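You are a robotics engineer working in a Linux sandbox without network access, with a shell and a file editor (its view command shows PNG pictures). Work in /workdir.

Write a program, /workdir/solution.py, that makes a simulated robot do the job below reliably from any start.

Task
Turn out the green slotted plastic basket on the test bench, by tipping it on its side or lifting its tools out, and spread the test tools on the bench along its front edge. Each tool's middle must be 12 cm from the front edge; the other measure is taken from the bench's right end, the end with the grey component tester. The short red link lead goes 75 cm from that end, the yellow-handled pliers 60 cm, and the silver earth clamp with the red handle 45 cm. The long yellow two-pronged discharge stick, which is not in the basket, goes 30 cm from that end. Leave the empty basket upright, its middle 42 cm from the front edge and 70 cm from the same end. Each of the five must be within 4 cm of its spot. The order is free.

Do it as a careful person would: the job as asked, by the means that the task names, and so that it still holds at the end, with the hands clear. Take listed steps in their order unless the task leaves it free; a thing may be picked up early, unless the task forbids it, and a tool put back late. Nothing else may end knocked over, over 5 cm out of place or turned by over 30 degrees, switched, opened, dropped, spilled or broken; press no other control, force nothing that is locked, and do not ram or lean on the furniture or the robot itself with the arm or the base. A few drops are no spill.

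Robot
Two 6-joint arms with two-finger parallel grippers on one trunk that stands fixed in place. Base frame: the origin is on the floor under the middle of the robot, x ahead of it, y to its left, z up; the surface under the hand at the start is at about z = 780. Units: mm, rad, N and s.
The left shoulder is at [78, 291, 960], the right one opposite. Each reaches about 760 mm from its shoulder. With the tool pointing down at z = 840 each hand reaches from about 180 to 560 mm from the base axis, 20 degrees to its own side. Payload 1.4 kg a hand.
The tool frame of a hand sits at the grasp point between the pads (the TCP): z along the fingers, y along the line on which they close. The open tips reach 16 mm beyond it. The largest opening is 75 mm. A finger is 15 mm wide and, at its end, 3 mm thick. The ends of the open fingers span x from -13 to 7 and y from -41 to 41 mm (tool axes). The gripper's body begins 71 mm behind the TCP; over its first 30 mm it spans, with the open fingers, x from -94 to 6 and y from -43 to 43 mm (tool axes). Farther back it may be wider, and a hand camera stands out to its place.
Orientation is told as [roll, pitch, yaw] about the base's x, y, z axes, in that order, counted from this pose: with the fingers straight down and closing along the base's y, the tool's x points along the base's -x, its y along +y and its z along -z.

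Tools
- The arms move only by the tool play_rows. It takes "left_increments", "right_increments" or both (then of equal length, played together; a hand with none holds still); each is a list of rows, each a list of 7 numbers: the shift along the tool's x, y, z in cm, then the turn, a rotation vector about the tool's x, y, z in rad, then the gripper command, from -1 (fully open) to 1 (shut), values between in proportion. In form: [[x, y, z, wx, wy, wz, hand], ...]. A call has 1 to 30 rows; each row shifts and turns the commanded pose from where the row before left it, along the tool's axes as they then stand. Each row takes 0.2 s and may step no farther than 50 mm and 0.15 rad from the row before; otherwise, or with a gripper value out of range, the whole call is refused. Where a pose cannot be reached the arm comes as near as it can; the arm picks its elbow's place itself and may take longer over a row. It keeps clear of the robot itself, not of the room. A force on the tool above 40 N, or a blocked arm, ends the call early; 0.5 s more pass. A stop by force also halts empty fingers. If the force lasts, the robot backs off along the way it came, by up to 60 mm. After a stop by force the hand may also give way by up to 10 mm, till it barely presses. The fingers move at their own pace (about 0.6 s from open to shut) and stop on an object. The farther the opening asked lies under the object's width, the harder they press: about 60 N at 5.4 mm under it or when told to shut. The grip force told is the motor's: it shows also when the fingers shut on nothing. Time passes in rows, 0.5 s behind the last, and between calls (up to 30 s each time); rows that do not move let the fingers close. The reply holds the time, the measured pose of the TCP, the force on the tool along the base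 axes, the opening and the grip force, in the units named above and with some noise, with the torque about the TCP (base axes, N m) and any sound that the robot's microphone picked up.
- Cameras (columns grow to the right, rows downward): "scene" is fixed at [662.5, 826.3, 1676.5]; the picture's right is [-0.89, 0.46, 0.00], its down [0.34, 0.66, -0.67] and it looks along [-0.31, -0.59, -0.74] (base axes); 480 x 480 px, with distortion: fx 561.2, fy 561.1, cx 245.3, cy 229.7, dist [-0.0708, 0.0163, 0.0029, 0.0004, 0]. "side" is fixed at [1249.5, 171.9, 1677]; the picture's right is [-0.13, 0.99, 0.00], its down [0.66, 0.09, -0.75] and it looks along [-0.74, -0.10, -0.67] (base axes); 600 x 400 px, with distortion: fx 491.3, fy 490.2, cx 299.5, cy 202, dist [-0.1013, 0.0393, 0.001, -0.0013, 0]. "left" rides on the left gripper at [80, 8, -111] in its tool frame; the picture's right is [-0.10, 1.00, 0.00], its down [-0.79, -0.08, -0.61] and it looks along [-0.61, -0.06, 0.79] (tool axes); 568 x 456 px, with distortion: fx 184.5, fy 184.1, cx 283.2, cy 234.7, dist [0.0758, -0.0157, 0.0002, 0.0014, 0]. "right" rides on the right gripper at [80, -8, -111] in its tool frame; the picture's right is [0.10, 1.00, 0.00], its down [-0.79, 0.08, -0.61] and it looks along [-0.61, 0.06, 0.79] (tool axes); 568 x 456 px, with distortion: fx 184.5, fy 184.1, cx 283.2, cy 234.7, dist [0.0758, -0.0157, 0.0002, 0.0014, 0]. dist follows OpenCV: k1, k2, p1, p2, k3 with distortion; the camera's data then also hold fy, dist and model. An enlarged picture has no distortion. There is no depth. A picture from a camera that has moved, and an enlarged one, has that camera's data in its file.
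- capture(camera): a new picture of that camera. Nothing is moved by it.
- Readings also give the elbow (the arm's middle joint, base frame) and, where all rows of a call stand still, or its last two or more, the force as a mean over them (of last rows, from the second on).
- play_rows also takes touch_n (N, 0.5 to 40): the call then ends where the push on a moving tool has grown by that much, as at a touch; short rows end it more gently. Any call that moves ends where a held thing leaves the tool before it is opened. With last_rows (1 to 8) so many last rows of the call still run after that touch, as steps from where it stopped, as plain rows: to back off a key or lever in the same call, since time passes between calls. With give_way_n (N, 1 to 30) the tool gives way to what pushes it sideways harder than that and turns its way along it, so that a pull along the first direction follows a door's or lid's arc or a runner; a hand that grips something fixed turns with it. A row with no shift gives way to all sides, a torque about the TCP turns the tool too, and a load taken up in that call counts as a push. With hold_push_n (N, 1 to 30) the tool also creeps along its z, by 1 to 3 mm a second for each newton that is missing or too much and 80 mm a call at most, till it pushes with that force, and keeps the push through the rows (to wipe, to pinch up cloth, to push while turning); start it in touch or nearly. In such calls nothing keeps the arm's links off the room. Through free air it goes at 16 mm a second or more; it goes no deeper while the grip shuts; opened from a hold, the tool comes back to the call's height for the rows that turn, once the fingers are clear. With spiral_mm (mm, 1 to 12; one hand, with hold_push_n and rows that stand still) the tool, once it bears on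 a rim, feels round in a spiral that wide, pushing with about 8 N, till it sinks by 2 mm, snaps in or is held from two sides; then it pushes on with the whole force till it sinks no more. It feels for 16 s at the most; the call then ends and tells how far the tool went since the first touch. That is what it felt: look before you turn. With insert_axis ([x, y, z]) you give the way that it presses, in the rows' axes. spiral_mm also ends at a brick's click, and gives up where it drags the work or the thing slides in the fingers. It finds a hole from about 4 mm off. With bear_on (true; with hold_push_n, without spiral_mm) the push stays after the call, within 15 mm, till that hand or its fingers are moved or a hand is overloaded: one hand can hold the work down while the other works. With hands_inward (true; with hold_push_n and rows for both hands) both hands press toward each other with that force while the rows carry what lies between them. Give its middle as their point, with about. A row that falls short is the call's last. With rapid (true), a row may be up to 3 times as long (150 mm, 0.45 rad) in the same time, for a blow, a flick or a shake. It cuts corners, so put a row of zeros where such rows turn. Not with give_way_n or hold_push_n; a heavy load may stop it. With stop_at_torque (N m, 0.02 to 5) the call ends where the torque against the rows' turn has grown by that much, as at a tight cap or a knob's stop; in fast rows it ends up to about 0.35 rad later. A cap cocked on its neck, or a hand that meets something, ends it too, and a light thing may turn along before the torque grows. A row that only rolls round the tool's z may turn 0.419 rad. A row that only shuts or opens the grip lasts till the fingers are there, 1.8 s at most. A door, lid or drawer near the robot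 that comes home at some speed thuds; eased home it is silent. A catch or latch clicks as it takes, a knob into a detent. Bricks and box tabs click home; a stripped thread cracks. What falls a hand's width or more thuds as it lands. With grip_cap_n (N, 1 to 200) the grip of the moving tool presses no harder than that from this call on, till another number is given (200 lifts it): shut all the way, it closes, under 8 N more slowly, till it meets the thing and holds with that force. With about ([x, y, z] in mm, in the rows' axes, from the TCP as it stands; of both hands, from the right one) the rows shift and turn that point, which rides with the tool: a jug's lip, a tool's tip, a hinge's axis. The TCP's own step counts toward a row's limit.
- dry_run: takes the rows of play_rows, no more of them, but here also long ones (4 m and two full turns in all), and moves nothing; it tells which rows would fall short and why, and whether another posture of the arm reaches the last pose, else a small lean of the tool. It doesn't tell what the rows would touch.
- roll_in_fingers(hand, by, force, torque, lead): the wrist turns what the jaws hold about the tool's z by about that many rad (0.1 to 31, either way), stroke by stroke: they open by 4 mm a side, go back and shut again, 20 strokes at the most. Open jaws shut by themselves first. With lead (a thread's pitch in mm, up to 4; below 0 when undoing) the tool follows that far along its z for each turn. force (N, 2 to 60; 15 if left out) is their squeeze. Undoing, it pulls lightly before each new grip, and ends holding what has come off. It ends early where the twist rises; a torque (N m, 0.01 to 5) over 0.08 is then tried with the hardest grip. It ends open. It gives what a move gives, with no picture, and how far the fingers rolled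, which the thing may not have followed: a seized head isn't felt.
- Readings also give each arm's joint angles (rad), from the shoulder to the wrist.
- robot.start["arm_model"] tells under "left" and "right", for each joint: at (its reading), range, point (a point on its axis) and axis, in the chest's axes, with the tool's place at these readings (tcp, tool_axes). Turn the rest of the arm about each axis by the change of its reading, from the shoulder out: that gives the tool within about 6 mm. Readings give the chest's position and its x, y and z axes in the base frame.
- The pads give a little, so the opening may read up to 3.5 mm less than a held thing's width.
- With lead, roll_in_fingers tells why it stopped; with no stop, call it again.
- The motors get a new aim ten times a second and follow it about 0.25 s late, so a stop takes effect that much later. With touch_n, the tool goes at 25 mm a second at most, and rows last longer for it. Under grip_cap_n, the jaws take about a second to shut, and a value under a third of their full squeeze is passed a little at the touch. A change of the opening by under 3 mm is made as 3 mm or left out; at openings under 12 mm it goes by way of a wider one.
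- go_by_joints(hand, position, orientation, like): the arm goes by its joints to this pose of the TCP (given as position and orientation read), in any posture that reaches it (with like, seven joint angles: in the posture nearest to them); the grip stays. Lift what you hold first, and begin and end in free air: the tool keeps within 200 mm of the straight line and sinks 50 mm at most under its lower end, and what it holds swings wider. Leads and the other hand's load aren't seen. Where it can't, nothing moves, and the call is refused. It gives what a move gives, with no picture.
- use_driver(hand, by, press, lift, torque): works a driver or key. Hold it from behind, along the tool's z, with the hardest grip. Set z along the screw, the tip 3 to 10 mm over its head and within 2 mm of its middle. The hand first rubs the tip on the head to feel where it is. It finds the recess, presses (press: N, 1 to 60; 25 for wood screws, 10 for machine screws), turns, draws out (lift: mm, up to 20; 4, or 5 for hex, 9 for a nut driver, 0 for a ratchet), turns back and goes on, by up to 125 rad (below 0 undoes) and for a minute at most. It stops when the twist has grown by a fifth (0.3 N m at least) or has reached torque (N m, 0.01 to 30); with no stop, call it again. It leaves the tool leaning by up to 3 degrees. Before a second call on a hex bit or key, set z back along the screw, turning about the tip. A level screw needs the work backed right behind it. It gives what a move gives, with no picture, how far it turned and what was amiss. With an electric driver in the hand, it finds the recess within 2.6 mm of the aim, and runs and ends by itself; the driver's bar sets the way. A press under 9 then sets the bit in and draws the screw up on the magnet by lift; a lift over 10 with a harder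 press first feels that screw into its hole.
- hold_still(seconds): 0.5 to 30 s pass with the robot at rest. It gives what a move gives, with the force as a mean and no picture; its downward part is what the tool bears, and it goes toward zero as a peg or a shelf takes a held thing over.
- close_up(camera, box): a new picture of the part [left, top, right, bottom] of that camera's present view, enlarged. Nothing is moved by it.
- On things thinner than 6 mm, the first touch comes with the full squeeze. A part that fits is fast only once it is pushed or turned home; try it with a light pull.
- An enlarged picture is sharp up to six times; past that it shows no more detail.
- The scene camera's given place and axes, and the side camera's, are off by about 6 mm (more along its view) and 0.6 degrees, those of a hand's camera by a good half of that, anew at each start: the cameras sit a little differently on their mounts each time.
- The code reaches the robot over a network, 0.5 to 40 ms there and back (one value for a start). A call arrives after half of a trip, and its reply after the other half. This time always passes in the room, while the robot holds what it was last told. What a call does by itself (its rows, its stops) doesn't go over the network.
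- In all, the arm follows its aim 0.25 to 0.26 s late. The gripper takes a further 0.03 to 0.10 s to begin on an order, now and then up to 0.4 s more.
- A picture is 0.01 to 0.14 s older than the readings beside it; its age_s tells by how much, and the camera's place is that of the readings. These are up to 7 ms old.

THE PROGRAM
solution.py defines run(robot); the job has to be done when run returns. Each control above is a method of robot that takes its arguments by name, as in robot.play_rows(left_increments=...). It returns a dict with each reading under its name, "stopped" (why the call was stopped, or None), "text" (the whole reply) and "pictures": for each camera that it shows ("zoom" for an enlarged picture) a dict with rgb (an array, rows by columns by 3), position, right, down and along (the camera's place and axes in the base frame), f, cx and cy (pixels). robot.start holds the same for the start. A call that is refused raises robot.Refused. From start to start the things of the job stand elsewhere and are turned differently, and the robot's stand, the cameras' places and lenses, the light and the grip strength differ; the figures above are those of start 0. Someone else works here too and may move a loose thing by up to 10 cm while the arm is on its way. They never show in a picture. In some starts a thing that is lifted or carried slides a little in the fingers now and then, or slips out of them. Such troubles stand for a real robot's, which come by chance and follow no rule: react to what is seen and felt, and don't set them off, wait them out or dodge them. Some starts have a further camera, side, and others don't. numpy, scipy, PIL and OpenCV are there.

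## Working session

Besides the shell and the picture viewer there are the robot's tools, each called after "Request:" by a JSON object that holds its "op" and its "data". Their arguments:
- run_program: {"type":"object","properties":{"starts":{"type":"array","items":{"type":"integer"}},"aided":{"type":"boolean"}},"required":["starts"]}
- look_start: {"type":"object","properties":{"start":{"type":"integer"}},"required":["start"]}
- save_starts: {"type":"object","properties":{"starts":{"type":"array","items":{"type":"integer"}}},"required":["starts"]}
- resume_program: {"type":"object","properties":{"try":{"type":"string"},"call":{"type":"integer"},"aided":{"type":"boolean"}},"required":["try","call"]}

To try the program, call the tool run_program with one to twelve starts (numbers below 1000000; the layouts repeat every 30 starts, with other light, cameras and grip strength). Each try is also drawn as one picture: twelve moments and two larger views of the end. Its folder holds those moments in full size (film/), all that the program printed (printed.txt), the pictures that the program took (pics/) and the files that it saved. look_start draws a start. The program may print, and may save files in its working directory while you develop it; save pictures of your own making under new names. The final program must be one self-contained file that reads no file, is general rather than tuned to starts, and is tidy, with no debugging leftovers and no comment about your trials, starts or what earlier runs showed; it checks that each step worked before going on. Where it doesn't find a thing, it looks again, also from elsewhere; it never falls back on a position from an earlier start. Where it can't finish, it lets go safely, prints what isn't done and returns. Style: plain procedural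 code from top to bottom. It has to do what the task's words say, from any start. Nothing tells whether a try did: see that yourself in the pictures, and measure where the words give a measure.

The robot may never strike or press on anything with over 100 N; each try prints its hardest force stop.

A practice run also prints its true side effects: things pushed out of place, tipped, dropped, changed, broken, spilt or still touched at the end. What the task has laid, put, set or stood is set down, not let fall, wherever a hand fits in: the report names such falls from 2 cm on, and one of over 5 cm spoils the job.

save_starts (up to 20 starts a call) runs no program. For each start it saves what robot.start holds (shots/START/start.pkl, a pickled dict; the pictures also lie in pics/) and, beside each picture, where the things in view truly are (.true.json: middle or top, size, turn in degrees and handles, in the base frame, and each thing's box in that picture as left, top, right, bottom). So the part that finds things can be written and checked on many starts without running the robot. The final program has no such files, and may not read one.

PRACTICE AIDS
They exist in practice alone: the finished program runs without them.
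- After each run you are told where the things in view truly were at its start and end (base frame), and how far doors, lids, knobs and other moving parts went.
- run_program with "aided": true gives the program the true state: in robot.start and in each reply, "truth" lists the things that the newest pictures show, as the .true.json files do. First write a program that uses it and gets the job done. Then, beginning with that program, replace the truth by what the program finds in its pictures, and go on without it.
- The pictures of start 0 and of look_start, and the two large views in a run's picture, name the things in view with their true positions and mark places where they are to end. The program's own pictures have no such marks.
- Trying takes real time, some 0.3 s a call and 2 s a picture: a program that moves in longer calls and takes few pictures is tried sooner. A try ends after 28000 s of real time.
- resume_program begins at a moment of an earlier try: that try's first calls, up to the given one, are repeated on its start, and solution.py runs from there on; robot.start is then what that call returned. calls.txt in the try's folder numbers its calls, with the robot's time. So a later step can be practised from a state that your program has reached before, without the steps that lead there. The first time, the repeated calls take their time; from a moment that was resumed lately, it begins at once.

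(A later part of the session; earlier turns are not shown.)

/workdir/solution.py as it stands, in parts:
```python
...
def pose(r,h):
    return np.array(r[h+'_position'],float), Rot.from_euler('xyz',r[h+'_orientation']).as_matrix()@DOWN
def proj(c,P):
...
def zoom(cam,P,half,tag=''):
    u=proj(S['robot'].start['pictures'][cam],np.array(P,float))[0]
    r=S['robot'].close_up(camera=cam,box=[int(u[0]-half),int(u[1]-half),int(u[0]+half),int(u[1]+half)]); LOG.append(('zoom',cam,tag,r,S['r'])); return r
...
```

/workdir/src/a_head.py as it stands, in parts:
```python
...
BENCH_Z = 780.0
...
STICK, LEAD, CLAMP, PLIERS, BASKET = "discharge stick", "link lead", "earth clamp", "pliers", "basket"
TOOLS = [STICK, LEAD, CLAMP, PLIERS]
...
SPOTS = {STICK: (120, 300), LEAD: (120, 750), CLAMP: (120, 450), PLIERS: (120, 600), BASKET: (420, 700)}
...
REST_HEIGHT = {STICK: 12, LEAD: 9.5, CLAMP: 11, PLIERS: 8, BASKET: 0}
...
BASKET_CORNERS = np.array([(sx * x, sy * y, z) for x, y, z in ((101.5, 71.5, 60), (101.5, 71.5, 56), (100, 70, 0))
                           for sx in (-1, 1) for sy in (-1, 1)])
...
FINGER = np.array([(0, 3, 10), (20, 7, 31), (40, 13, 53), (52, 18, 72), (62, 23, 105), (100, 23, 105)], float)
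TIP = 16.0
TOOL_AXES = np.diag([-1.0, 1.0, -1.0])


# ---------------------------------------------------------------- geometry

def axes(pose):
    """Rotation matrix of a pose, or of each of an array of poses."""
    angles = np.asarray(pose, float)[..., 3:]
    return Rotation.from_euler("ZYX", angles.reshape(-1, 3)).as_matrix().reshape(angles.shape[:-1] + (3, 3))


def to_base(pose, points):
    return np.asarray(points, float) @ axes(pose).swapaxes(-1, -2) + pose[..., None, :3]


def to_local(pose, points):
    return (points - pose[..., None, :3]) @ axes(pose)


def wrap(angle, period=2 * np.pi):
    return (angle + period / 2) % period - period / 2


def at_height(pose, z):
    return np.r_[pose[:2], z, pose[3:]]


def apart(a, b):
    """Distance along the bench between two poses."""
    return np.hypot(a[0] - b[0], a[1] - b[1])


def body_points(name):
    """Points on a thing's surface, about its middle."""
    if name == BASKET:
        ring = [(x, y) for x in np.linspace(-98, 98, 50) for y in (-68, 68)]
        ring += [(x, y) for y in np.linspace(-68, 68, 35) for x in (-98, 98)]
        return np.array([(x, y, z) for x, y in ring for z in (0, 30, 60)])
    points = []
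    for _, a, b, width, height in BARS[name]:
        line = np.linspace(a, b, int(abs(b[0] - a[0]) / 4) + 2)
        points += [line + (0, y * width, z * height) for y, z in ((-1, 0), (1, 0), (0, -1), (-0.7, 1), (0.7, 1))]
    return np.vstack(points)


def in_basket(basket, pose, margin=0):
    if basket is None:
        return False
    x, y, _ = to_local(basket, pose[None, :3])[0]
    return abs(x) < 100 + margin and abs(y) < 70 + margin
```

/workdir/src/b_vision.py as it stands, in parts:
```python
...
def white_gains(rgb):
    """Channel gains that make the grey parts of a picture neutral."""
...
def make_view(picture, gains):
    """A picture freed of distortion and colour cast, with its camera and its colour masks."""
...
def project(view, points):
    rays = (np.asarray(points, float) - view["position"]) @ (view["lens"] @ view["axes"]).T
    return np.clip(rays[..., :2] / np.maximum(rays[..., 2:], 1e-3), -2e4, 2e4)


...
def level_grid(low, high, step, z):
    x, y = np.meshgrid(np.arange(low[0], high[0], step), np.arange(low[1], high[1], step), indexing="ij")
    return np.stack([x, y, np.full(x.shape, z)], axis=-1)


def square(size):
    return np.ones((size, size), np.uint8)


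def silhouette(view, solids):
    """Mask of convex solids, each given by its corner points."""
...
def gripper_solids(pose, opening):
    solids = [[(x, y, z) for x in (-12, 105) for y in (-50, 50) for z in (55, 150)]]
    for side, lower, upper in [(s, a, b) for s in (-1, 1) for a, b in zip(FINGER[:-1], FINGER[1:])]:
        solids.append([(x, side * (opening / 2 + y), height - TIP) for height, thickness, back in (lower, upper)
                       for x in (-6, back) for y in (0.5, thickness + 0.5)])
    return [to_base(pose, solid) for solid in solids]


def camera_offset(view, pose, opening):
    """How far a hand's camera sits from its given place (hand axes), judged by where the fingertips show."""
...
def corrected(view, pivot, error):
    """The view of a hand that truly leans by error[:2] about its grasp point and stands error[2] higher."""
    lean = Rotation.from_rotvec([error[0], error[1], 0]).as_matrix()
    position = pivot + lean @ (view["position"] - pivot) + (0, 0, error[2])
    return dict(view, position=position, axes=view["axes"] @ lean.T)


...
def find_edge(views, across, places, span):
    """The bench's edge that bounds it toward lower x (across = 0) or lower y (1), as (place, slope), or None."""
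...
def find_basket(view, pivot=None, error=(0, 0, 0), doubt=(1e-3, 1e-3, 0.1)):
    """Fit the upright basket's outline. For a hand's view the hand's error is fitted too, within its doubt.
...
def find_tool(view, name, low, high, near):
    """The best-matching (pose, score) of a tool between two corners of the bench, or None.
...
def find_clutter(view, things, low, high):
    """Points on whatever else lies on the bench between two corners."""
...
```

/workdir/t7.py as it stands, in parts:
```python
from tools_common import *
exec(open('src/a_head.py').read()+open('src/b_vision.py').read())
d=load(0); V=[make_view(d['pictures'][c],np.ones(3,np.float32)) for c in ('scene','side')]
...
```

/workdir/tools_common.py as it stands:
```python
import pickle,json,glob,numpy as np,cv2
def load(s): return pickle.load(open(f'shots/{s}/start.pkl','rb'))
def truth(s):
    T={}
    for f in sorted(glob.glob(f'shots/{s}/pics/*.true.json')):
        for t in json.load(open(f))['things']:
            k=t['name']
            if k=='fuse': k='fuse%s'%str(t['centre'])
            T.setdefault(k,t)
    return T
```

```bash
cd /workdir; python3 - <<'E'
s=open('src/a_head.py').read()
s=s.replace('''TIP = 16.0
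TOOL_AXES = np.diag([-1.0, 1.0, -1.0])
''','''TIP = 16.0
OPEN = 75.0
TOOL_AXES = np.array([-1.0, 1.0, -1.0])

# Ways to take each thing: the point between the pads, the hand's turn from the thing's length, width, cost.
GRIPS = {
    STICK: [((x, 0, -4), 0, 28, abs(x + 10) / 20) for x in (-60, -35, -10, 15)],
    LEAD: [((x, 0, -2), 0, 20, abs(x) / 10) for x in (-25, 0, 25)],
    CLAMP: [((-12, 0, -3), 0, 28, 0), ((28, 0, 16), 0, 28, 1), ((45, 0, 19), 0, 28, 3)],
    PLIERS: [((44, 0, 0), 0, 24, 0), ((-30, 0, 0), 0, 54, 2)],
    BASKET: [((x, y, 40), np.pi / 2, 6, abs(y) / 30) for x in (-98, 98) for y in (-40, 0, 40)]
    + [((x, y, 40), 0, 6, 0.5 + abs(x) / 30) for x in (-50, 0, 50) for y in (-68, 68)],
}

HANDS = ["left", "right"]
SHOULDER = {"left": np.array([60.0, 300, 960]), "right": np.array([60.0, -300, 960])}
PARKED = {"left": np.array([130.0, 560, 990, 1.3, 0, 0]), "right": np.array([130.0, -560, 990, -1.3, 0, 0])}
UPPER_ARM, FOREARM, WRIST = 264.0, 252.0, (44, 0, 167)
ROBOT_PLATE = np.array([(165, y, z) for y in range(-440, 441, 8) for z in (790, 820, 850)], float)
LOOK_Z = BENCH_Z + 140
GOOD_ENOUGH = 20
MATCH = {STICK: 0.5, LEAD: 0.5, CLAMP: 0.5, PLIERS: 0.5}
''')
s=s.replace('''def at_height(pose, z):
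    return np.r_[pose[:2], z, pose[3:]]
''','''def at_height(pose, z):
    return np.r_[pose[:2], z, pose[3:]]


def flat(pose):
    return np.r_[pose[:4], 0, 0]


def backed_off(pose, distance):
    """The pose moved along its own z."""
    return np.r_[to_base(pose, [(0, 0, distance)])[0], pose[3:]]


def leaned(pose, turn):
    """The pose turned about its own point by a rotation vector in the base frame."""
    yaw, pitch, roll = Rotation.from_matrix(Rotation.from_rotvec(turn).as_matrix() @ axes(pose)).as_euler("ZYX")
    return np.r_[pose[:3], pose[3] + wrap(yaw - pose[3]), pitch, roll]


def moved_along(pose, before, after):
    """Where a pose gets to when it rides on a thing that shifts and turns from before to after."""
    place = to_base(flat(after), to_local(flat(before), pose[None, :3]))[0]
    return np.r_[place, pose[3] + wrap(after[3] - before[3]), pose[4:]]
''')
s=s.replace('''    """Points on a thing's surface, about its middle."""''','''    """Points on a thing's surface, about its middle. The basket's floor lies sunk, to count only in plan view."""''')
s=s.replace('''        return np.array([(x, y, z) for x, y in ring for z in (0, 30, 60)])''','''        floor = [(x, y, -15) for x in range(-80, 81, 20) for y in range(-50, 51, 20)]
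        return np.array([(x, y, z) for x, y in ring for z in (30, 60)] + floor)''')
open('src/a_head.py','w').write(s)
E
cat > src/c_motion.py <<'E'


# ---------------------------------------------------------------- moving the arms

def bearing(hand, poses):
    """Direction from the shoulder to the wrist, for each pose."""
    wrist = to_base(poses, [WRIST])[..., 0, :] - SHOULDER[hand]
    return np.arctan2(wrist[..., 1], wrist[..., 0])


def in_reach(hand, poses):
    """Whether the arm can take each pose with some room left in every joint."""
    wrist = to_base(poses, [WRIST])[..., 0, :] - SHOULDER[hand]
    heading, up = bearing(hand, poses), axes(poses)[..., 2]
    lean = np.arctan2(-up[..., 0] * np.cos(heading) - up[..., 1] * np.sin(heading), up[..., 2])
    out = np.hypot(wrist[..., 0], wrist[..., 1]) - 20 - 74 * np.sin(lean)
    high = wrist[..., 2] + 74 * np.cos(lean)
    span = np.hypot(out, high)
    bend = np.arccos(np.clip((span ** 2 + FOREARM ** 2 - UPPER_ARM ** 2) / (2 * span * FOREARM), -1, 1))
    return ((np.arctan2(high, out) - bend - lean < 0.12) & (span < 505) & (out > 110)
            & (np.abs(wrap(poses[..., 3] - heading)) < 1.92))


def reachable(hand, pose):
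    """The pose with its fingers leaning outward as far as the arm needs to take it."""
    heading = bearing(hand, pose)
    for lean in np.arange(0, 0.8, 0.04):
        result = leaned(pose, lean * np.array([np.sin(heading), -np.cos(heading), 0]))
        if in_reach(hand, result):
            return result
    return pose


def arc(hand, start, end, step):
    """Poses from start to end on a way that swings round the shoulder, with the wrist turning within its range."""
    ends = []
    for pose in (start, end):
        x, y = pose[:2] - SHOULDER[hand][:2]
        heading = np.arctan2(y, x)
        ends.append(np.r_[np.hypot(x, y), heading, pose[2], heading + wrap(pose[3] - heading), pose[4:]])
    count = max(1.1 * np.linalg.norm(end[:3] - start[:3]) / step, abs(ends[1][3] - ends[0][3]) * 330 / step)
    poses = np.linspace(*ends, int(count) + 2)
    poses[:, :2] = SHOULDER[hand][:2] + poses[:, :1] * np.c_[np.cos(poses[:, 1]), np.sin(poses[:, 1])]
    return poses


def where(job, hand):
    return np.r_[job["reading"][hand + "_position"], job["reading"][hand + "_orientation"][::-1]]


def opening_of(job, hand):
    return job["reading"][hand + "_opening"]


def go(job, hand, poses, opening=None, pace=45):
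    """Lead a hand through poses, at most pace mm a row. Returns whether it got through."""
    if opening is not None:
        job["grip"][hand] = float(np.clip(1 - 2 * opening / OPEN, -1, 1))
    aim, rows = job["aim"][hand], []
    for pose in poses:
        change = np.r_[pose[:3] - aim[:3], wrap(pose[3:] - aim[3:])]
        count = int(max(np.linalg.norm(change[:3]) / pace, np.abs(change[3:]).sum() / 0.145)) + 1
        for _ in range(count):
            after = aim + change / count
            turn = Rotation.from_matrix(axes(aim).T @ axes(after)).as_rotvec()
            shift = to_local(aim, after[None, :3])[0] / 10
            rows.append([*(shift * TOOL_AXES).tolist(), *(turn * TOOL_AXES).tolist(), job["grip"][hand]])
            aim = after
    for first in range(0, len(rows), 30):
        job["reading"] = job["robot"].play_rows(**{hand + "_increments": rows[first:first + 30]})
        if job["reading"]["stopped"] or "out of reach" in job["reading"]["text"]:
            job["aim"][hand] = where(job, hand)
            return False
    job["aim"][hand] = aim
    return True


def set_opening(job, hand, opening):
    go(job, hand, [job["aim"][hand]] * 4, opening)


def fly(job, hand, target):
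    """Take an empty hand to a pose high over the bench: up first, then across with the fingers opening."""
    start = job["aim"][hand]
    if start[2] < LOOK_Z - 15:
        clear = backed_off(start, np.clip(BENCH_Z + 55 - start[2], 0, 35))
        go(job, hand, [reachable(hand, clear), reachable(hand, at_height(clear, LOOK_Z))], pace=25)
    way = [reachable(hand, pose) for pose in arc(hand, job["aim"][hand], target, 42)[1:]]
    return go(job, hand, way + way[-1:], OPEN)


def park(job):
    for hand in HANDS:
        if apart(job["aim"][hand], PARKED[hand]) > 10:
            fly(job, hand, PARKED[hand])


def steer(job, hand, target, opening=None):
    """Go on to a nearby pose, making up for the lag that the readings show."""
    lag = job["aim"][hand] - where(job, hand)
    lag = np.r_[np.clip(lag[:3], -12, 12), np.clip(wrap(lag[3:]), -0.04, 0.04)]
    return go(job, hand, [target + lag], opening, pace=15)


def lower(job, hand, z):
    """Sink in small steps until the hand stops following or is read at the height z. Returns whether it touched."""
    while where(job, hand)[2] > z + 1:
        before = where(job, hand)[2]
        step = np.clip(before - z, 3, 5)
        if not go(job, hand, [job["aim"][hand] - (0, 0, step, 0, 0, 0)]):
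            return True
        now = where(job, hand)[2]
        if before - now < 0.5 * step and now - job["aim"][hand][2] > 10:
            go(job, hand, [at_height(job["aim"][hand], now - 1)])
            return True
    return False
E
cat > src/d_look.py <<'E'


# ---------------------------------------------------------------- looking

def fixed_view(job, camera, whole=None, middle=None):
    """A new view of a fixed camera; given its whole view and a point, an enlarged one round that point."""
    if whole is None:
        picture = job["robot"].capture(camera=camera)["pictures"][camera]
    else:
        size = np.array(whole["seen"].shape[::-1])
        half = min(165 * whole["lens"][0, 0] / np.linalg.norm(middle[:3] - whole["position"]), size.min() / 2 - 1)
        centre = np.clip(project(whole, middle[:3]), half, size - half)
        box = [int(value) for value in (*(centre - half), *(centre + half))]
        picture = job["robot"].close_up(camera=camera, box=box)["pictures"]["zoom"]
    view = make_view(picture, job["gains"][camera])
    view["position"] += job["mount"][camera]
    return view


def hand_view(job, hand):
    """A new view of a hand's camera, with the gripper masked out."""
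    view = make_view(job["robot"].capture(camera=hand)["pictures"][hand], job["gains"][hand])
    view["position"] += axes(where(job, hand)) @ job["mount"][hand]
    gripper = silhouette(view, gripper_solids(where(job, hand), opening_of(job, hand)))
    view["seen"] &= cv2.dilate(gripper, square(5)) == 0
    return view


def note(job, name, pose):
    """Remember where a thing is. What lies in the basket goes along with it."""
    things = job["things"]
    if name == BASKET and BASKET in things:
        before = things[BASKET]
        pose = np.r_[pose[:3], before[3] + wrap(pose[3] - before[3], np.pi), 0, 0]
        for tool in contents(job):
            things[tool] = moved_along(things[tool], before, pose)
    things[name] = pose


def contents(job):
    things = job["things"]
    return [name for name in TOOLS if name in things and in_basket(things.get(BASKET), things[name])]


def basket_from_afar(job, camera, whole):
    rough = find_basket(whole)
    fine = rough and find_basket(fixed_view(job, camera, whole, rough[0]))
    return fine and fine[0]


def tool_from_afar(job, camera, whole, name):
    """A tool's pose on the bare bench as a fixed camera shows it, or None."""
    basket = job["things"].get(BASKET)
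    outside = whole
    if basket is not None:
        outside = dict(whole, seen=whole["seen"] & (silhouette(whole, [to_base(basket, BASKET_CORNERS)]) == 0))
    areas = [job["area"]]
    if name in job["things"]:
        areas.insert(0, (job["things"][name][:2] - 90, job["things"][name][:2] + 90))
    for low, high in areas:
        rough = find_tool(outside, name, low, high, False)
        if rough and rough[1] > 0.3:
            view = fixed_view(job, camera, whole, rough[0])
            fine = find_tool(view, name, rough[0][:2] - 80, rough[0][:2] + 80, False)
            if fine and fine[1] > MATCH[name] and not in_basket(basket, fine[0], 10):
                return fine[0]
    return None


def look(job, hand, names, radius, with_basket):
    """Look with a hand's camera for tools within radius of the hand. Returns the names of what it found.

    With the basket in view, the hand's own error is measured on it.
    """
    view, pivot = hand_view(job, hand), where(job, hand)[:3]
    found = []
    if with_basket:
        fit = find_basket(view, pivot, (0, 0, 0), (0.08, 0.08, 12))
        if fit:
            note(job, BASKET, fit[0])
            job["error"] = fit[1]
            found.append(BASKET)
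    view = corrected(view, pivot, job["error"])
    for name in set(names) & set(TOOLS):
        fit = find_tool(view, name, pivot[:2] - radius, pivot[:2] + radius, True)
        if fit and fit[1] > MATCH[name]:
            note(job, name, fit[0])
            found.append(name)
    return found


def look_over(job, place, names):
    """Fly the nearer hand over a place and look from there. Returns the names of what it found."""
    hand = min(HANDS, key=lambda side: apart(SHOULDER[side], place))
    other = HANDS[hand == "left"]
    if apart(job["aim"][other], PARKED[other]) > 10:
        fly(job, other, PARKED[other])
    x, y = place[:2] - SHOULDER[hand][:2]
    heading, out = np.arctan2(y, x), np.clip(np.hypot(x, y), 240, 560)
    spot = SHOULDER[hand][:2] + out * np.array([np.cos(heading), np.sin(heading)])
    fly(job, hand, np.r_[spot, LOOK_Z + 15, heading, 0, 0])
    job["error"] = np.zeros(3)
    return look(job, hand, names, 170, BASKET in job["things"] and apart(job["things"][BASKET], spot) < 130
                or BASKET in names)


def search(job, name):
    """Look for a thing with the hands' cameras: where it was, in the basket, then all over the bench."""
    known = [job["things"][other] for other in dict.fromkeys((name, BASKET)) if other in job["things"]]
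    others = [np.array([x, y]) for x, ys in ((500, (150, 350, -50, -250)), (300, (-350, -150, 50, 250, 450)))
              for y in ys]
    for place in known + others:
        if name in look_over(job, place, [name]):
            return True
    job["things"].pop(name, None)
    return False


def align_cameras(job):
    """Bring the fixed cameras into line with the hands, by seeing the basket with both while it stands still."""
    def sightings():
        poses = {camera: basket_from_afar(job, camera, fixed_view(job, camera)) for camera in job["fixed"]}
        return {camera: pose for camera, pose in poses.items() if pose is not None}

    after = sightings()
    for _ in range(3):
        before = after
        if before:
            note(job, BASKET, next(iter(before.values())))
        if not (before and BASKET in look_over(job, job["things"][BASKET], TOOLS + [BASKET]) or search(job, BASKET)):
            return
        park(job)
        after = sightings()
        steady = [camera for camera in after if camera in before and apart(before[camera], after[camera]) < 6
                  and apart(after[camera], job["things"][BASKET]) < 70]
        for camera in steady:
            job["mount"][camera] += job["things"][BASKET][:3] - after[camera][:3]
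        if steady:
            job["fixed"] = steady
            return


def find_spots(job):
    """Find the bench's front edge and right end, and from them the five spots. Returns whether it could."""
    def edges(views):
        front = find_edge(views, 0, (60, 400), (-500, 600))
        end = front and find_edge(views, 1, (-800, -250), (front[0], front[0] + 400))
        return end and (front, end)

    found = None
    for camera in job["fixed"]:
        found = found or edges([fixed_view(job, camera)])
    if not found:
        views = []
        for hand, x, y, yaw in (("left", 320, 500, 0), ("right", 320, -450, 0), ("right", 350, -450, 1.2)):
            fly(job, hand, np.array([x, y, LOOK_Z + 40, yaw, 0, 0]))
            views.append(hand_view(job, hand))
        park(job)
        found = edges(views)
    if not found:
        return False
    (front, front_slope), (end, end_slope) = found

    def place(from_front, from_end):
        return np.linalg.solve([[1, -front_slope], [-end_slope, 1]], [front + from_front, end + from_end])

    job["spots"] = {name: place(*measures) for name, measures in SPOTS.items()}
    job["area"] = place(10, 10), place(600, 1100)
    job["rim"] = np.array([(*place(-10, along), BENCH_Z - 50) for along in range(0, 1200, 8)]
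                          + [(*place(back, -10), BENCH_Z - 50) for back in range(0, 600, 8)])
    job["working spot"] = place(295, SHOULDER["left"][1] - end)
    return True


def survey(job):
    """With the arms parked, look where everything outside the basket lies. Returns the names of what it saw."""
    seen, views = [], {}
    for name in [BASKET] + TOOLS:
        for camera in job["fixed"]:
            if name not in seen and name not in contents(job):
                if camera not in views:
                    views[camera] = fixed_view(job, camera)
                if name == BASKET:
                    pose = basket_from_afar(job, camera, views[camera])
                else:
                    pose = tool_from_afar(job, camera, views[camera], name)
                if pose is not None:
                    note(job, name, pose)
                    seen.append(name)
    job["clutter"] = find_clutter(views[job["fixed"][0]], job["things"], *job["area"])
    return seen
E
cat > src/e_plan.py <<'E'


# ---------------------------------------------------------------- planning

def obstacles(job, name):
    """Points on the robot's plate, the bench's rim and the things that stay behind when the named one is moved."""
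    going = [name] + (contents(job) if name == BASKET else [])
    return np.vstack([ROBOT_PLATE, job["rim"]] + [to_base(pose, body_points(other))
                                                  for other, pose in job["things"].items() if other not in going])


def hand_clearance(poses, openings, points):
    """For each pose of a hand, how near its fingers or its camera come to the points; below zero they overlap."""
    points = points[cKDTree(poses[:, :2]).query(points[:, :2])[0] < 170]
    x, y, z = np.moveaxis(to_local(poses, points), -1, 0)
    thickness, back = (np.interp(z + TIP, FINGER[:, 0], FINGER[:, column]) for column in (1, 2))
    beside = np.abs(y) - np.reshape(openings, (-1, 1)) / 2 - thickness
    fingers = np.max([-8 - x, 0.7 * (x - back), beside, -z - TIP], axis=0)
    camera = np.sqrt((x + 85) ** 2 + y ** 2 + (z - 111) ** 2) - 40
    return np.minimum(fingers, camera).min(axis=1, initial=100)


def shortfall(clearance, wanted, scale):
    return (np.maximum(wanted - clearance, 0) / scale) ** 2


def plan_grasps(job, name, hands):
    """Ways to take a thing where it lies, the best first."""
    thing = job["things"][name]
    points = np.vstack([obstacles(job, name), job["clutter"]])
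    if name == BASKET:
        points = np.vstack([points] + [to_base(job["things"][tool], body_points(tool)) for tool in contents(job)])
    rolls = (0,) if name == BASKET else (-0.3, -0.2, -0.1, 0, 0.1, 0.2, 0.3)
    roll, gap = np.array(list(itertools.product(rolls, (5, 8, 12, 18)))).T
    plans = []
    for hand, grip, flip, pitch in itertools.product(hands, GRIPS[name], (0, np.pi), np.arange(-0.6, 0.61, 0.15)):
        point, turn, width, extra = grip
        contact = to_base(np.r_[thing[:5], 0], [point])[0]
        poses = np.c_[np.tile(np.r_[contact, thing[3] + turn + flip, pitch], (len(roll), 1)), roll]
        poses[:, :3] = to_base(poses, [(0, 0, TIP / 2)])[:, 0]
        usable = in_reach(hand, poses + (0, 0, 12, 0, 0, 0)) & (width + 2 * gap < OPEN + 1)
        if not usable.any():
            continue
        clearance = hand_clearance(poses, width + 2 * gap, points)
        cost = extra + (pitch / 0.35) ** 2 + (roll / 0.12) ** 2 + 30 / gap + shortfall(clearance, 6, 5)
        cost = np.where(usable & (clearance > -12), cost, np.inf)
        best = cost.argmin()
        tilt = pitch - thing[4] * np.cos(turn + flip)
        hold = np.r_[point, turn + flip, tilt, 0]
        if cost[best] < np.inf:
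            plans.append({"hand": hand, "grasp": poses[best], "hold": backed_off(hold, TIP / 2), "width": width,
                          "opening": width + 2 * gap[best], "cost": cost[best]})
    return sorted(plans, key=lambda plan: plan["cost"])


def plan_release(job, name, plan, places, costs):
    """The best (cost, pose of the thing, pose of the hand) for setting a held thing down at one of the places."""
    yaws = np.arange(24) * np.pi / 12
    poses = np.array([(*place, BENCH_Z + REST_HEIGHT[name], yaw, 0, 0) for place in places for yaw in yaws])
    hands = np.c_[to_base(poses, [plan["hold"][:3]])[:, 0], poses[:, 3:] + plan["hold"][3:]]
    askew = np.cos(poses[:, 3]) if name == BASKET else np.sin(poses[:, 3])
    cost = np.repeat(costs, len(yaws)) + 3 * askew ** 2
    usable = in_reach(plan["hand"], hands + (0, 0, 12, 0, 0, 0))
    if not usable.any():
        return np.inf, None, None
    poses, hands, cost = poses[usable], hands[usable], cost[usable]
    outline = to_base(poses, body_points(name)[::5])[..., :2]
    solid = obstacles(job, name)
    kept_free = [(x + along, y, 0) for other, (x, y) in job["spots"].items() if other not in (name, BASKET)
                 for along in range(-60, 61, 10)]
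    for points, wanted, least in ((solid, 28, 5), (job["clutter"], 25, -1), (np.array(kept_free), 60, -1)):
        if len(points):
            clearance = cKDTree(points[:, :2]).query(outline, distance_upper_bound=wanted)[0].min(axis=1)
            cost += np.where(clearance > least, shortfall(clearance, wanted, wanted / 4), np.inf)
    best = np.argsort(cost)[:150]
    clearance = hand_clearance(hands[best], plan["width"] + 20, np.vstack([solid, job["clutter"]]))
    cost = cost[best] + shortfall(clearance, 15, 5)
    return cost.min(), poses[best[cost.argmin()]], hands[best[cost.argmin()]]


def plan_move(job, name, hands, goal, stopover):
    """The best way to take a thing and set it down at the goal; with a stopover allowed, else at a free place
    on the way there. Returns None if there is none."""
    grasps = plan_grasps(job, name, hands)
    around = level_grid((-16, -16), (17, 17), 8, 0).reshape(-1, 3)[:, :2]
    choices = [(goal + around, (around ** 2).sum(axis=1) / 80)]
    if stopover:
        wide = level_grid((-60, -240), (201, 241), 40, 0).reshape(-1, 3)[:, :2]
        choices.append((goal + wide, np.linalg.norm(wide, axis=1) / 15))
    for places, costs in choices:
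        best = {"total": 60}
        for plan in grasps:
            if plan["cost"] < best["total"]:
                cost, pose, release = plan_release(job, name, plan, places, costs)
                if plan["cost"] + cost < best["total"]:
                    best = dict(plan, total=plan["cost"] + cost, pose=pose, release=release)
        if "hand" in best:
            return best
    return None


def plan_way(job, name, plan):
    """Poses that lift a held thing clear and carry it, no higher than needed, to just over its release."""
    hand = plan["hand"]
    load = np.vstack([to_local(plan["hold"], body_points(name)[::3]), [(0, 0, -TIP), (50, 0, 20), (105, 0, 45)]])
    others = cKDTree(np.vstack([obstacles(job, name), job["clutter"]]))
    poses = arc(hand, plan["grasp"], plan["release"], 20)
    lifts = []
    for pose in poses:
        for lift in range(130, 20, -10):
            points = to_base(reachable(hand, pose + (0, 0, lift - 10, 0, 0, 0)), load)
            if lift == 30 or points[:, 2].min() < BENCH_Z + 5 or others.query(points)[0].min() < 22:
                lifts.append(lift)
                break
    lifts = np.maximum.accumulate(np.r_[lifts[0], lifts[:-1]][::-1].clip(lifts[::-1]))[::-1]
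    return [reachable(hand, pose + (0, 0, lift, 0, 0, 0)) for pose, lift in zip(poses, lifts)]
E
cat > src/f_steps.py <<'E'


# ---------------------------------------------------------------- the job

def as_read(job, pose):
    """The reading at which the hand, with its measured error, truly has this pose."""
    return leaned(pose, [-job["error"][0], -job["error"][1], 0]) - (0, 0, job["error"][2], 0, 0, 0)


def line_up(job, name, goal, stopover):
    """Fly over a thing, see it from there and plan its move. Returns the plan, or None."""
    plan = plan_move(job, name, HANDS, goal, stopover)
    for _ in range(3):
        if plan is None:
            return None
        hand, above = plan["hand"], plan["grasp"]
        fly(job, hand, np.r_[above[:2], LOOK_Z, above[3], 0, 0])
        job["error"] = np.zeros(3)
        inside = contents(job)
        with_basket = name == BASKET or name in inside
        if name not in look(job, hand, inside if with_basket else [name], 150, with_basket):
            job["lost"].add(name)
            return None
        plan = plan_move(job, name, [hand], goal, stopover)
        if plan and apart(plan["grasp"], above) < 60 and abs(wrap(plan["grasp"][3] - above[3])) < 0.5:
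            break
    return plan


def take(job, name, plan):
    """Go down round a thing, correcting on a close look, and shut the hand. Returns whether it holds the thing."""
    hand = plan["hand"]

    def stage(distance):
        return reachable(hand, backed_off(as_read(job, plan["grasp"]), distance))

    go(job, hand, [reachable(hand, at_height(stage(70), LOOK_Z)), stage(70)], plan["opening"], pace=25)
    if not steer(job, hand, stage(50)):
        return False
    if name != BASKET:
        before = job["things"][name]
        if name not in look(job, hand, [name], 110, False):
            return False
        after = job["things"][name]
        if apart(before, after) > 25 or abs(wrap(after[3] - before[3])) > 0.25:
            return False
        plan["grasp"] = moved_along(plan["grasp"], before, at_height(after, before[2]))
    for distance in (40, 30, 12):
        if not steer(job, hand, stage(distance)):
            return False
    depth = stage(0)[2]
    on_support = plan["grasp"][2] - TIP < BENCH_Z + 8
    steer(job, hand, stage(4))
    lower(job, hand, depth - 14 * on_support)
    if where(job, hand)[2] > depth + (9 if job["error"].any() else 17):
        return False
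    set_opening(job, hand, 0)
    if plan["width"] * 0.6 - 3 < opening_of(job, hand) < plan["width"] + 10:
        return True
    set_opening(job, hand, plan["opening"])
    return False


def deliver(job, name, plan):
    """Carry the held thing over, lower it until it rests and let go. Returns whether it stayed in the hand."""
    hand = plan["hand"]
    held = opening_of(job, hand)
    way = [as_read(job, pose) for pose in plan_way(job, name, plan)]
    eased = as_read(job, plan["grasp"]) + (0, 0, 12, 0, 0, 0)
    if name in contents(job):
        inward = job["things"][BASKET][:2] - job["things"][name][:2]
        inward *= min(1, 6 / (np.linalg.norm(inward) + 1e-9))
        eased[:2] += inward
        way[0][:2] += inward
    arrived = go(job, hand, [eased, way[0]], pace=15) and go(job, hand, way[1:], pace=25)
    kept = opening_of(job, hand) > 0.5 * held
    if kept and arrived:
        steer(job, hand, plan["release"] + (0, 0, 16, 0, 0, 0))
    if kept:
        lower(job, hand, plan["release"][2] - 25)
    set_opening(job, hand, plan["width"] + 20)
    note(job, name, moved_along(plan["pose"], plan["release"], at_height(where(job, hand), plan["release"][2])))
    return kept and arrived


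def move(job, name, goal, stopover):
    """One try at moving a thing. Returns False if no way to do it is found."""
    plan = line_up(job, name, goal, stopover)
    if plan and take(job, name, plan):
        deliver(job, name, plan)
    return plan is not None or name in job["lost"]


def miss(job, name):
    """How far a thing lies from its spot."""
    if name not in job["things"] or name in contents(job):
        return np.inf
    return apart(job["things"][name], job["spots"][name])


def do_job(job):
    """Work through the things until each is seen at its spot or has had its share of tries."""
    tries = dict.fromkeys([STICK, LEAD, PLIERS, CLAMP, BASKET], 0)
    while True:
        park(job)
        seen = survey(job)
        for name in tries:
            if name not in seen and (name not in contents(job) or name in job["lost"]) and tries[name] < 7:
                if not search(job, name):
                    tries[name] += 3
        park(job)
        job["lost"].clear()
        waiting = [name for name in tries if miss(job, name) > GOOD_ENOUGH and tries[name] < 7]
        if not waiting:
            return
        name = min(waiting, key=lambda other: 9 if other == BASKET else tries[other] // 3)
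        tries[name] += 1
        if name in job["things"] and not move(job, name, job["spots"][name], name not in contents(job)):
            if name in contents(job):
                park(job)
                move(job, BASKET, job["working spot"], True)


def new_job(robot):
    pictures = robot.start["pictures"]
    job = {"robot": robot, "reading": robot.start, "things": {}, "lost": set(), "error": np.zeros(3),
           "grip": dict.fromkeys(HANDS, -1.0), "fixed": [name for name in ("scene", "side") if name in pictures],
           "gains": {name: white_gains(picture["rgb"]) for name, picture in pictures.items()}}
    job["aim"] = {hand: where(job, hand) for hand in HANDS}
    job["mount"] = {camera: np.zeros(3) for camera in job["fixed"]}
    for hand in HANDS:
        view = make_view(pictures[hand], job["gains"][hand])
        job["mount"][hand] = camera_offset(view, where(job, hand), opening_of(job, hand))
    return job


def run(robot):
    job = new_job(robot)
    park(job)
    align_cameras(job)
    if not find_spots(job):
        print("Not done: the bench's front edge and right end were not found, so nothing was moved.")
        return
    do_job(job)
    for name in SPOTS:
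        print(name, miss(job, name))
E
cat > dev_tail.py <<'E'


# ---------------------------------------------------------------- practice logging
import pickle, time, traceback
np.set_printoptions(precision=2, suppress=True, linewidth=220)
_LOG = []; _T = {}; _J = {}
_NAMES = {BASKET: "mesh basket"}
def _truth(name):
    t = _T.get(_NAMES.get(name, name))
    return t and (t["centre"], t["yaw"], t["tilt"])
def _p(pose):
    return None if pose is None else "(%.0f %.0f %.0f | %.0f %.0f %.0f)" % (*pose[:3], *np.degrees(pose[3:]))
def _wrap(fname, after=None, before=None):
    f = globals()[fname]
    def g(*a, **k):
        if before: before(*a, **k)
        t = time.process_time(); r = f(*a, **k)
        if after: after(r, time.process_time() - t, *a, **k)
        return r
    globals()[fname] = g
class _Robot:
    def __init__(s, r): s.r = r; s.start = r.start; s.Refused = r.Refused; s.n = 0
    def __getattr__(s, name):
        def f(**k):
            s.n += 1
            r = getattr(s.r, name)(**k)
            for t in r.get("truth") or []: _T[t["name"]] = t
            if name == "play_rows" and (r["stopped"] or "out of reach" in r["text"] or "sound" in r["text"].lower() or "heard" in r["text"].lower()):
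                print("   !! call", s.n, r["stopped"], [l for l in r["text"].split("\n") if not l.startswith(("left_", "right_", "chest", "clock", "left joints", "right joints"))])
            return r
        return f
def _go(r, t, job, hand, poses, opening=None, pace=45):
    if VERBOSE: print("     go#%d" % job["robot"].n, hand, _p(where(job, hand)), "lag", (where(job, hand) - job["aim"][hand])[:3].round(1), "F", job["reading"][hand + "_force"], "open", opening_of(job, hand))
def _tool(r, t, view, name, low, high, near):
    print("    find", name, "near" if near else "far%s" % (view["seen"].shape,), r and (_p(r[0]), round(float(r[1]), 2)), "true", _truth(name), "%.1fs" % t)
    _LOG.append(("tool", _J["job"]["robot"].n, name, np.array(low), np.array(high), near, r, _truth(name), _small(view)))
def _basket(r, t, view, *a):
    print("    find basket", view["seen"].shape, r and (_p(r[0]), r[1]), "true", _truth(BASKET))
    _LOG.append(("basket", _J["job"]["robot"].n, a, r, _truth(BASKET), _small(view)))
_PICS = {}
def _small(view):
    key = _J["job"]["robot"].n
    if key not in _PICS: _PICS[key] = cv2.imencode(".png", np.clip(view["image"] * 200, 0, 255).astype(np.uint8))[1]
    return dict(png=_PICS[key], position=view["position"], axes=view["axes"], lens=view["lens"], seen=np.packbits(view["seen"]))
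def _plan(r, t, job, name, *a):
    print("  plan", name, r and (r["hand"], "grasp", _p(r["grasp"]), "open", r["opening"], "cost %.1f total %.1f" % (r["cost"], r["total"]), "thing", _p(r["pose"]), "release", _p(r["release"])), "%.1fs" % t)
    _LOG.append(("plan", name, {k: pickle.loads(pickle.dumps(v)) for k, v in job.items() if k not in ("robot", "reading")}, a, r))
_wrap("go", _go); _wrap("find_tool", _tool); _wrap("find_basket", _basket); _wrap("plan_move", _plan)
_wrap("new_job", lambda r, t, *a: (_J.update(job=r), print("mounts", r["mount"])))
_wrap("align_cameras", lambda r, t, job: print("aligned", job["fixed"], job["mount"]))
_wrap("find_spots", lambda r, t, job: print("spots", job.get("spots")))
_wrap("survey", lambda r, t, job: print("survey #%d t=%.0f" % (job["robot"].n, job["reading"]["clock"]), r, "clutter", len(job["clutter"]), {n: round(float(min(miss(job, n), 9999))) for n in SPOTS}))
_wrap("search", lambda r, t, job, name: print("SEARCH", name, r))
_wrap("lower", lambda r, t, job, hand, z: print("  lower#%d to %.0f touched" % (job["robot"].n, z), r, _p(where(job, hand))))
_wrap("take", lambda r, t, job, name, plan: print("  take#%d" % job["robot"].n, name, "OK" if r else "FAILED", "opening", opening_of(job, plan["hand"]), "at", _p(where(job, plan["hand"])), "wanted", _p(as_read(job, plan["grasp"]))))
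_wrap("deliver", lambda r, t, job, name, plan: print("  deliver#%d" % job["robot"].n, name, "OK" if r else "FAILED"))
_wrap("plan_way", lambda r, t, job, name, plan: print("  way z", [int(p[2]) for p in r], "%.1fs" % t))
_run = run
def run(robot):
    for t in robot.start.get("truth") or []: _T[t["name"]] = t
    try: _run(_Robot(robot))
    except Exception: print(traceback.format_exc())
    pickle.dump(_LOG, open("log.pkl", "wb"))
E
cat > build.py <<'E'
import sys,glob
s=''.join(open(f).read() for f in sorted(glob.glob('src/*.py')))
open('prog.py','w').write(s)
if len(sys.argv)>1: s+='\nVERBOSE=%s\n'%(sys.argv[1]=='v')+open('dev_tail.py').read()
open('solution.py','w').write(s)
E
python3 build.py v; cat > t8.py <<'E'
from tools_common import *
import time,kin
from prog import *
import prog
d=load(0); rng=np.random.default_rng(1); bad=n=0; mx=np.zeros(6)-9; mn=np.zeros(6)+9
for hand in HANDS:
    a=kin.arm(d,hand)
    for i in range(1500):
        p=np.r_[rng.uniform(200,680),SHOULDER[hand][1]+rng.uniform(-400,400),rng.uniform(790,990),rng.uniform(-2.8,2.8),rng.uniform(-.6,.6),rng.uniform(-.3,.3)]
        if not in_reach(hand,p): continue
        q0=a['at'].copy(); b=bearing(hand,p); q0[0]=b*(1 if hand=='right' else -1); q0[5]=(wrap(p[3]-b))*(-1 if hand=='right' else 1)
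        q=kin.ik(a,p[:3],axes(p)@kin.DOWN,q0); n+=1
        if q is None or (q<a['rng'][:,0]).any() or (q>a['rng'][:,1]).any(): bad+=1; print(hand,p.round(2),q)
        else: mx=np.maximum(mx,q); mn=np.minimum(mn,q)
print(n,bad,mn,mx, in_reach('left',PARKED['left']))
E
python3 t8.py | tail
```

```text
left [ 4.2324e+02  4.7000e+00  9.7994e+02 -2.7900e+00  5.7000e-01  2.8000e-01] [ 0.90627191  0.28733646  1.75418858  0.61741601  1.99719392 -2.07028381]
1063 1 [-1.4548644  -0.56634241  0.67216539 -0.07657733  0.93505757 -2.01763802] [1.319542   1.26790522 2.84626083 1.44627363 2.1919668  1.99473199] True
```

```bash
cd /workdir; cat > t9.py <<'E'
from tools_common import *
import time,sys
from prog import *
def P(pose): return "(%.0f %.0f %.0f|%.0f %.0f %.0f)" % (*pose[:3], *np.degrees(pose[3:]))
def mkjob(s):
    T=truth(s); st=T['test bench front strip']['top']; fx,ey=st[0]-130,st[1]-560
    b=np.array(T['mesh basket']['centre'],float); k=T['discharge stick']
    things={BASKET:np.r_[b[:2],780,-np.pi/2,0,0],STICK:np.r_[k['centre'],np.radians(k['yaw']),0,0],
      LEAD:np.r_[b+(3,0,4),0,0.26,0],PLIERS:np.r_[b+(20,0,-19),-np.pi/2,0,0],CLAMP:np.r_[b+(-40,0,-16),-np.pi/2,0,0]}
    place=lambda u,v: np.array([fx+u,ey+v],float)
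    cl=[(t['centre'][0]+dx,t['centre'][1]+dy,800) for n,t in T.items() if n.startswith(('fuse','relay','transistor')) for dx in (-7,0,7) for dy in (-24,-12,0,12,24)]
    return dict(things=things,spots={n:place(*m) for n,m in SPOTS.items()},clutter=np.array(cl).reshape(-1,3),
       rim=np.array([(*place(-10,a),730) for a in range(0,1200,8)]+[(*place(a,-10),730) for a in range(0,600,8)]),work=place(295,300-ey))
if __name__=='__main__':
  for s in map(int,sys.argv[1:]):
    job=mkjob(s); print('start',s,'front',job['spots'][STICK][0]-120)
    for name in [STICK,LEAD,PLIERS,CLAMP,BASKET]:
        for k in range(3):
            t=time.time(); r=plan_move(job,name,HANDS,job['spots'][name],name not in contents(job)); t=time.time()-t
            if r is None:
                print('  ',name,'NONE'); r=plan_move(job,BASKET,HANDS,job['work'],True)
                if r: print('    basket to',P(r['pose'])); note(job,BASKET,r['pose'])
                continue
            t2=time.time(); w=plan_way(job,name,r)
            print('  ',name[:6],r['hand'][0],P(r['grasp']),'hold',r['hold'][:2].round(),'open',r['opening'],'c %.1f/%.1f'%(r['cost'],r['total']),'off',(r['pose'][:2]-job['spots'][name]).round(),'rel',P(r['release']),'z',int(w[0][2]),int(w[-1][2]),'%.1f %.1f'%(t,time.time()-t2))
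            note(job,name,r['pose'])
            if miss(job,name)<25: break
E
(python3 t9.py 0 1 3 6 10 > v/o1.txt &  python3 t9.py 11 13 14 15 16 > v/o2.txt; wait); cat v/o1.txt v/o2.txt
```

```text
start 0 front 200.0
   discha r (467 -211 796|-94 0 0) hold [-10.   0.] open 64.0 c 1.7/1.7 off [0. 0.] rel (310 -200 796|0 0 0) z 826 826 0.6 0.6
   link l l (502 119 820|0 0 -6) hold [-2.  0.] open 56.0 c 3.0/3.2 off [0. 0.] rel (318 249 795|15 -15 0) z 900 825 0.7 0.2
   pliers l (519 75 799|90 9 -6) hold [43.  0.] open 48.0 c 3.4/3.4 off [0. 0.] rel (277 100 796|360 9 0) z 888 865 0.4 0.3
   earth  l (461 90 818|-90 0 -6) hold [28.  0.] open 44.0 c 8.4/8.4 off [0. 0.] rel (348 -50 815|0 0 0) z 907 845 0.6 0.7
   basket l (432 119 828|-90 -9 0) hold [ -1. -68.] open 42 c 2.4/2.4 off [0. 0.] rel (552 201 828|270 -9 0) z 857 857 0.7 0.2
start 1 front 250.0
   discha r (515 38 795|355 -26 6) hold [-7. -0.] open 64.0 c 4.0/4.0 off [0. 0.] rel (377 -200 795|360 -26 0) z 825 825 0.4 0.3
   link l l (551 265 820|0 -9 0) hold [-3.  0.] open 56.0 c 2.0/2.0 off [0. 0.] rel (367 250 795|0 -23 0) z 899 824 0.3 0.2
   pliers l (570 221 799|90 0 0) hold [44.  0.] open 48.0 c 2.8/2.8 off [0. 0.] rel (326 100 796|360 0 0) z 889 826 0.4 0.4
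   earth  l (511 237 818|90 0 6) hold [28.  0.] open 44.0 c 8.4/8.4 off [0. 0.] rel (342 -50 815|360 0 0) z 907 845 0.6 0.6
   basket l (482 267 828|90 17 0) hold [ -2. -68.] open 42 c 2.9/3.5 off [0. 0.] rel (604 185 828|465 17 0) z 857 857 0.8 0.2
start 3 front 150.0
   discha r (419 -77 796|78 0 0) hold [-10.   0.] open 64.0 c 1.7/2.5 off [8. 0.] rel (288 -200 796|360 0 0) z 876 876 0.7 0.5
   link l l (483 150 820|0 0 0) hold [-2.  0.] open 56.0 c 1.7/4.0 off [0. 0.] rel (271 252 795|240 -15 0) z 900 825 0.5 0.6
   pliers l (501 106 799|90 0 0) hold [44.  0.] open 48.0 c 2.8/2.8 off [0. 0.] rel (226 100 796|360 0 0) z 889 876 0.4 0.4
   earth  l (442 122 818|-90 0 -6) hold [28.  0.] open 44.0 c 8.4/8.4 off [0. 0.] rel (298 -50 815|0 0 0) z 897 845 0.5 0.5
   basket l (480 248 828|0 -9 0) hold [-98.  -1.] open 42 c 1.9/2.1 off [0. 0.] rel (543 294 828|375 -9 0) z 857 857 0.8 0.2
start 6 front 250.0
   discha r (552 -183 796|-78 0 0) hold [-10.   0.] open 64.0 c 1.7/1.7 off [0. 0.] rel (360 -250 796|0 0 0) z 826 826 0.5 0.5
   link l l (551 232 820|0 -9 0) hold [-3.  0.] open 56.0 c 2.0/2.0 off [0. 0.] rel (367 200 795|0 -23 0) z 899 824 0.3 0.2
   pliers l (570 188 799|90 0 0) hold [44.  0.] open 48.0 c 2.8/2.8 off [0. 0.] rel (326 50 796|360 0 0) z 889 826 0.5 0.4
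   earth  l (511 204 818|-90 0 -6) hold [28.  0.] open 44.0 c 8.4/8.6 off [0. 0.] rel (343 -107 815|195 0 0) z 907 845 0.6 0.6
   basket l (547 330 827|0 -26 0) hold [-98.  -3.] open 42 c 3.3/4.8 off [0. 0.] rel (598 217 827|405 -26 0) z 857 857 1.4 0.3
start 10 front 250.0
   discha r (532 -121 796|-73 0 0) hold [-10.   0.] open 64.0 c 1.7/1.7 off [0. 0.] rel (360 -200 796|0 0 0) z 826 826 0.5 0.4
   link l l (522 150 820|0 -9 0) hold [-3.  0.] open 56.0 c 2.0/2.3 off [0. 0.] rel (367 251 795|345 -23 0) z 899 874 0.3 0.1
   pliers l (541 106 799|90 0 0) hold [44.  0.] open 48.0 c 2.8/5.0 off [0. 0.] rel (401 131 796|225 0 0) z 889 866 0.8 1.0
   earth  l (482 122 818|90 0 6) hold [28.  0.] open 44.0 c 8.4/8.4 off [0. 0.] rel (342 -50 815|360 0 0) z 907 845 0.6 0.4
   basket l (453 152 828|90 17 0) hold [ -2. -68.] open 42 c 2.9/3.1 off [0. 0.] rel (604 185 828|465 17 0) z 857 857 0.8 0.2
start 11 front 200.0
   discha l (635 220 795|53 -34 -6) hold [-40.   0.] open 52.0 c 9.1/11.4 off [0. 0.] rel (340 -166 795|240 -34 0) z 864 824 0.5 1.0
   link l l (502 278 820|0 0 0) hold [-2.  0.] open 56.0 c 1.7/1.9 off [0. 0.] rel (318 249 795|15 -15 0) z 900 825 0.4 0.2
   pliers l (520 234 799|90 0 0) hold [44.  0.] open 48.0 c 2.8/2.8 off [0. 0.] rel (276 100 796|360 0 0) z 889 826 0.5 0.4
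   earth  l (461 250 818|-90 0 -6) hold [28.  0.] open 44.0 c 8.4/8.4 off [0. 0.] rel (348 -50 815|0 0 0) z 897 845 0.5 0.5
   basket l (432 278 828|-90 0 0) hold [  0. -68.] open 42 c 2.2/2.5 off [0. 0.] rel (554 218 828|255 0 0) z 858 858 1.1 0.2
start 13 front 150.0
   discha r (397 -228 796|64 0 0) hold [-10.   0.] open 64.0 c 1.7/2.5 off [8. 0.] rel (288 -250 796|360 0 0) z 876 876 0.8 0.4
   link l l (452 84 820|0 0 0) hold [-2.  0.] open 56.0 c 1.7/4.0 off [0. 0.] rel (271 202 795|240 -15 0) z 900 825 0.8 0.6
   pliers r (470 38 799|90 -17 0) hold [46. -0.] open 48.0 c 4.1/4.1 off [0. 0.] rel (224 50 796|360 -17 0) z 888 875 0.6 0.3
   earth  l (411 56 818|-90 0 -6) hold [28.  0.] open 44.0 c 8.4/8.4 off [0. 0.] rel (298 -100 815|0 0 0) z 907 845 0.5 0.5
   basket l (449 182 828|0 -9 0) hold [-98.  -1.] open 42 c 1.9/2.1 off [0. 0.] rel (543 244 828|375 -9 0) z 857 857 0.8 0.2
start 14 front 200.0
   discha r (590 -199 796|-91 0 6) hold [15.  0.] open 64.0 c 3.6/3.6 off [0. 0.] rel (335 -200 796|0 0 0) z 825 826 0.5 0.5
   link l l (543 150 820|0 -17 0) hold [-4.  0.] open 56.0 c 2.9/4.4 off [0. 0.] rel (317 247 794|45 -32 0) z 899 824 0.4 0.2
   pliers l (562 106 799|90 0 -6) hold [44.  0.] open 48.0 c 3.2/3.2 off [0. 0.] rel (276 100 796|360 0 0) z 888 826 0.4 0.4
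   earth  l (504 122 818|90 0 6) hold [28.  0.] open 44.0 c 8.4/8.4 off [0. 0.] rel (292 -50 815|360 0 0) z 907 845 0.6 0.5
   basket l (475 150 828|90 0 0) hold [ -0. -68.] open 42 c 2.2/2.2 off [0. 0.] rel (552 200 828|450 0 0) z 858 858 0.6 0.2
start 15 front 200.0
   discha r (510 -50 796|342 -17 0) hold [-8. -0.] open 64.0 c 2.4/2.4 off [0. 0.] rel (328 -200 796|360 -17 0) z 825 825 0.3 0.2
   link l l (552 150 820|0 -17 0) hold [-4.  0.] open 56.0 c 2.9/4.4 off [0. 0.] rel (317 247 794|45 -32 0) z 899 824 0.3 0.2
   pliers l (571 106 799|90 0 -6) hold [44.  0.] open 48.0 c 3.2/3.2 off [0. 0.] rel (276 100 796|360 0 0) z 888 826 0.3 0.4
   earth  l (513 122 818|90 0 6) hold [28.  0.] open 44.0 c 8.4/8.4 off [0. 0.] rel (292 -50 815|360 0 0) z 907 845 0.5 0.5
   basket l (484 150 828|90 0 0) hold [ -0. -68.] open 42 c 2.2/2.2 off [0. 0.] rel (552 200 828|450 0 0) z 858 858 0.5 0.2
start 16 front 150.0
   discha r (594 3 795|24 -34 0) hold [-15.   0.] open 64.0 c 4.6/7.4 off [0. 0.] rel (274 -264 795|105 -34 0) z 844 824 0.4 0.4
   link l l (415 100 820|0 0 0) hold [-2.  0.] open 56.0 c 1.7/4.0 off [0. 0.] rel (271 202 795|240 -15 0) z 900 825 0.8 0.5
   pliers r (432 55 799|90 -9 -6) hold [45. -0.] open 48.0 c 3.5/7.5 off [ 0. -8.] rel (258 -2 796|435 -9 0) z 888 865 1.5 0.2
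   earth  l (374 72 818|-90 0 -6) hold [28.  0.] open 44.0 c 8.4/8.4 off [0. 0.] rel (298 -100 815|0 0 0) z 897 845 0.5 0.3
   basket l (412 198 828|0 -9 0) hold [-98.  -1.] open 42 c 1.9/2.1 off [0. 0.] rel (543 244 828|375 -9 0) z 857 857 0.9 0.3
```

```bash
cd /workdir; python3 - <<'E'
s=open('src/e_plan.py').read()
s=s.replace('''    if name == BASKET:
        points = np.vstack([points] + [to_base(job["things"][tool], body_points(tool)) for tool in contents(job)])
    rolls''','''    own = body_points(name)
    if name == BASKET:
        points = np.vstack([points] + [to_base(job["things"][tool], body_points(tool)) for tool in contents(job)])
    rolls''')
s=s.replace('''        clearance = hand_clearance(poses, width + 2 * gap, points)
''','''        other_walls = own[(np.abs((own - point) @ (np.sin(turn), np.cos(turn), 0)) > 8) & (name == BASKET)]
        clearance = hand_clearance(poses, width + 2 * gap, np.vstack([points, to_base(thing, other_walls)]))
''')
open('src/e_plan.py','w').write(s)
E
python3 build.py v; python3 t9.py 6
```

```text
start 6 front 250.0
   discha r (552 -183 796|-78 0 0) hold [-10.   0.] open 64.0 c 1.7/1.7 off [0. 0.] rel (360 -250 796|0 0 0) z 826 826 0.4 0.4
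   link l l (551 232 820|0 -9 0) hold [-3.  0.] open 56.0 c 2.0/2.0 off [0. 0.] rel (367 200 795|0 -23 0) z 899 824 0.3 0.2
   pliers l (570 188 799|90 0 0) hold [44.  0.] open 48.0 c 2.8/2.8 off [0. 0.] rel (326 50 796|360 0 0) z 889 826 0.4 0.4
   earth  l (511 204 818|-90 0 -6) hold [28.  0.] open 44.0 c 8.4/8.6 off [0. 0.] rel (343 -107 815|195 0 0) z 907 845 0.6 0.5
   basket l (547 330 827|0 -26 0) hold [-98.  -3.] open 42 c 3.3/4.8 off [0. 0.] rel (598 217 827|405 -26 0) z 857 857 1.4 0.3
```

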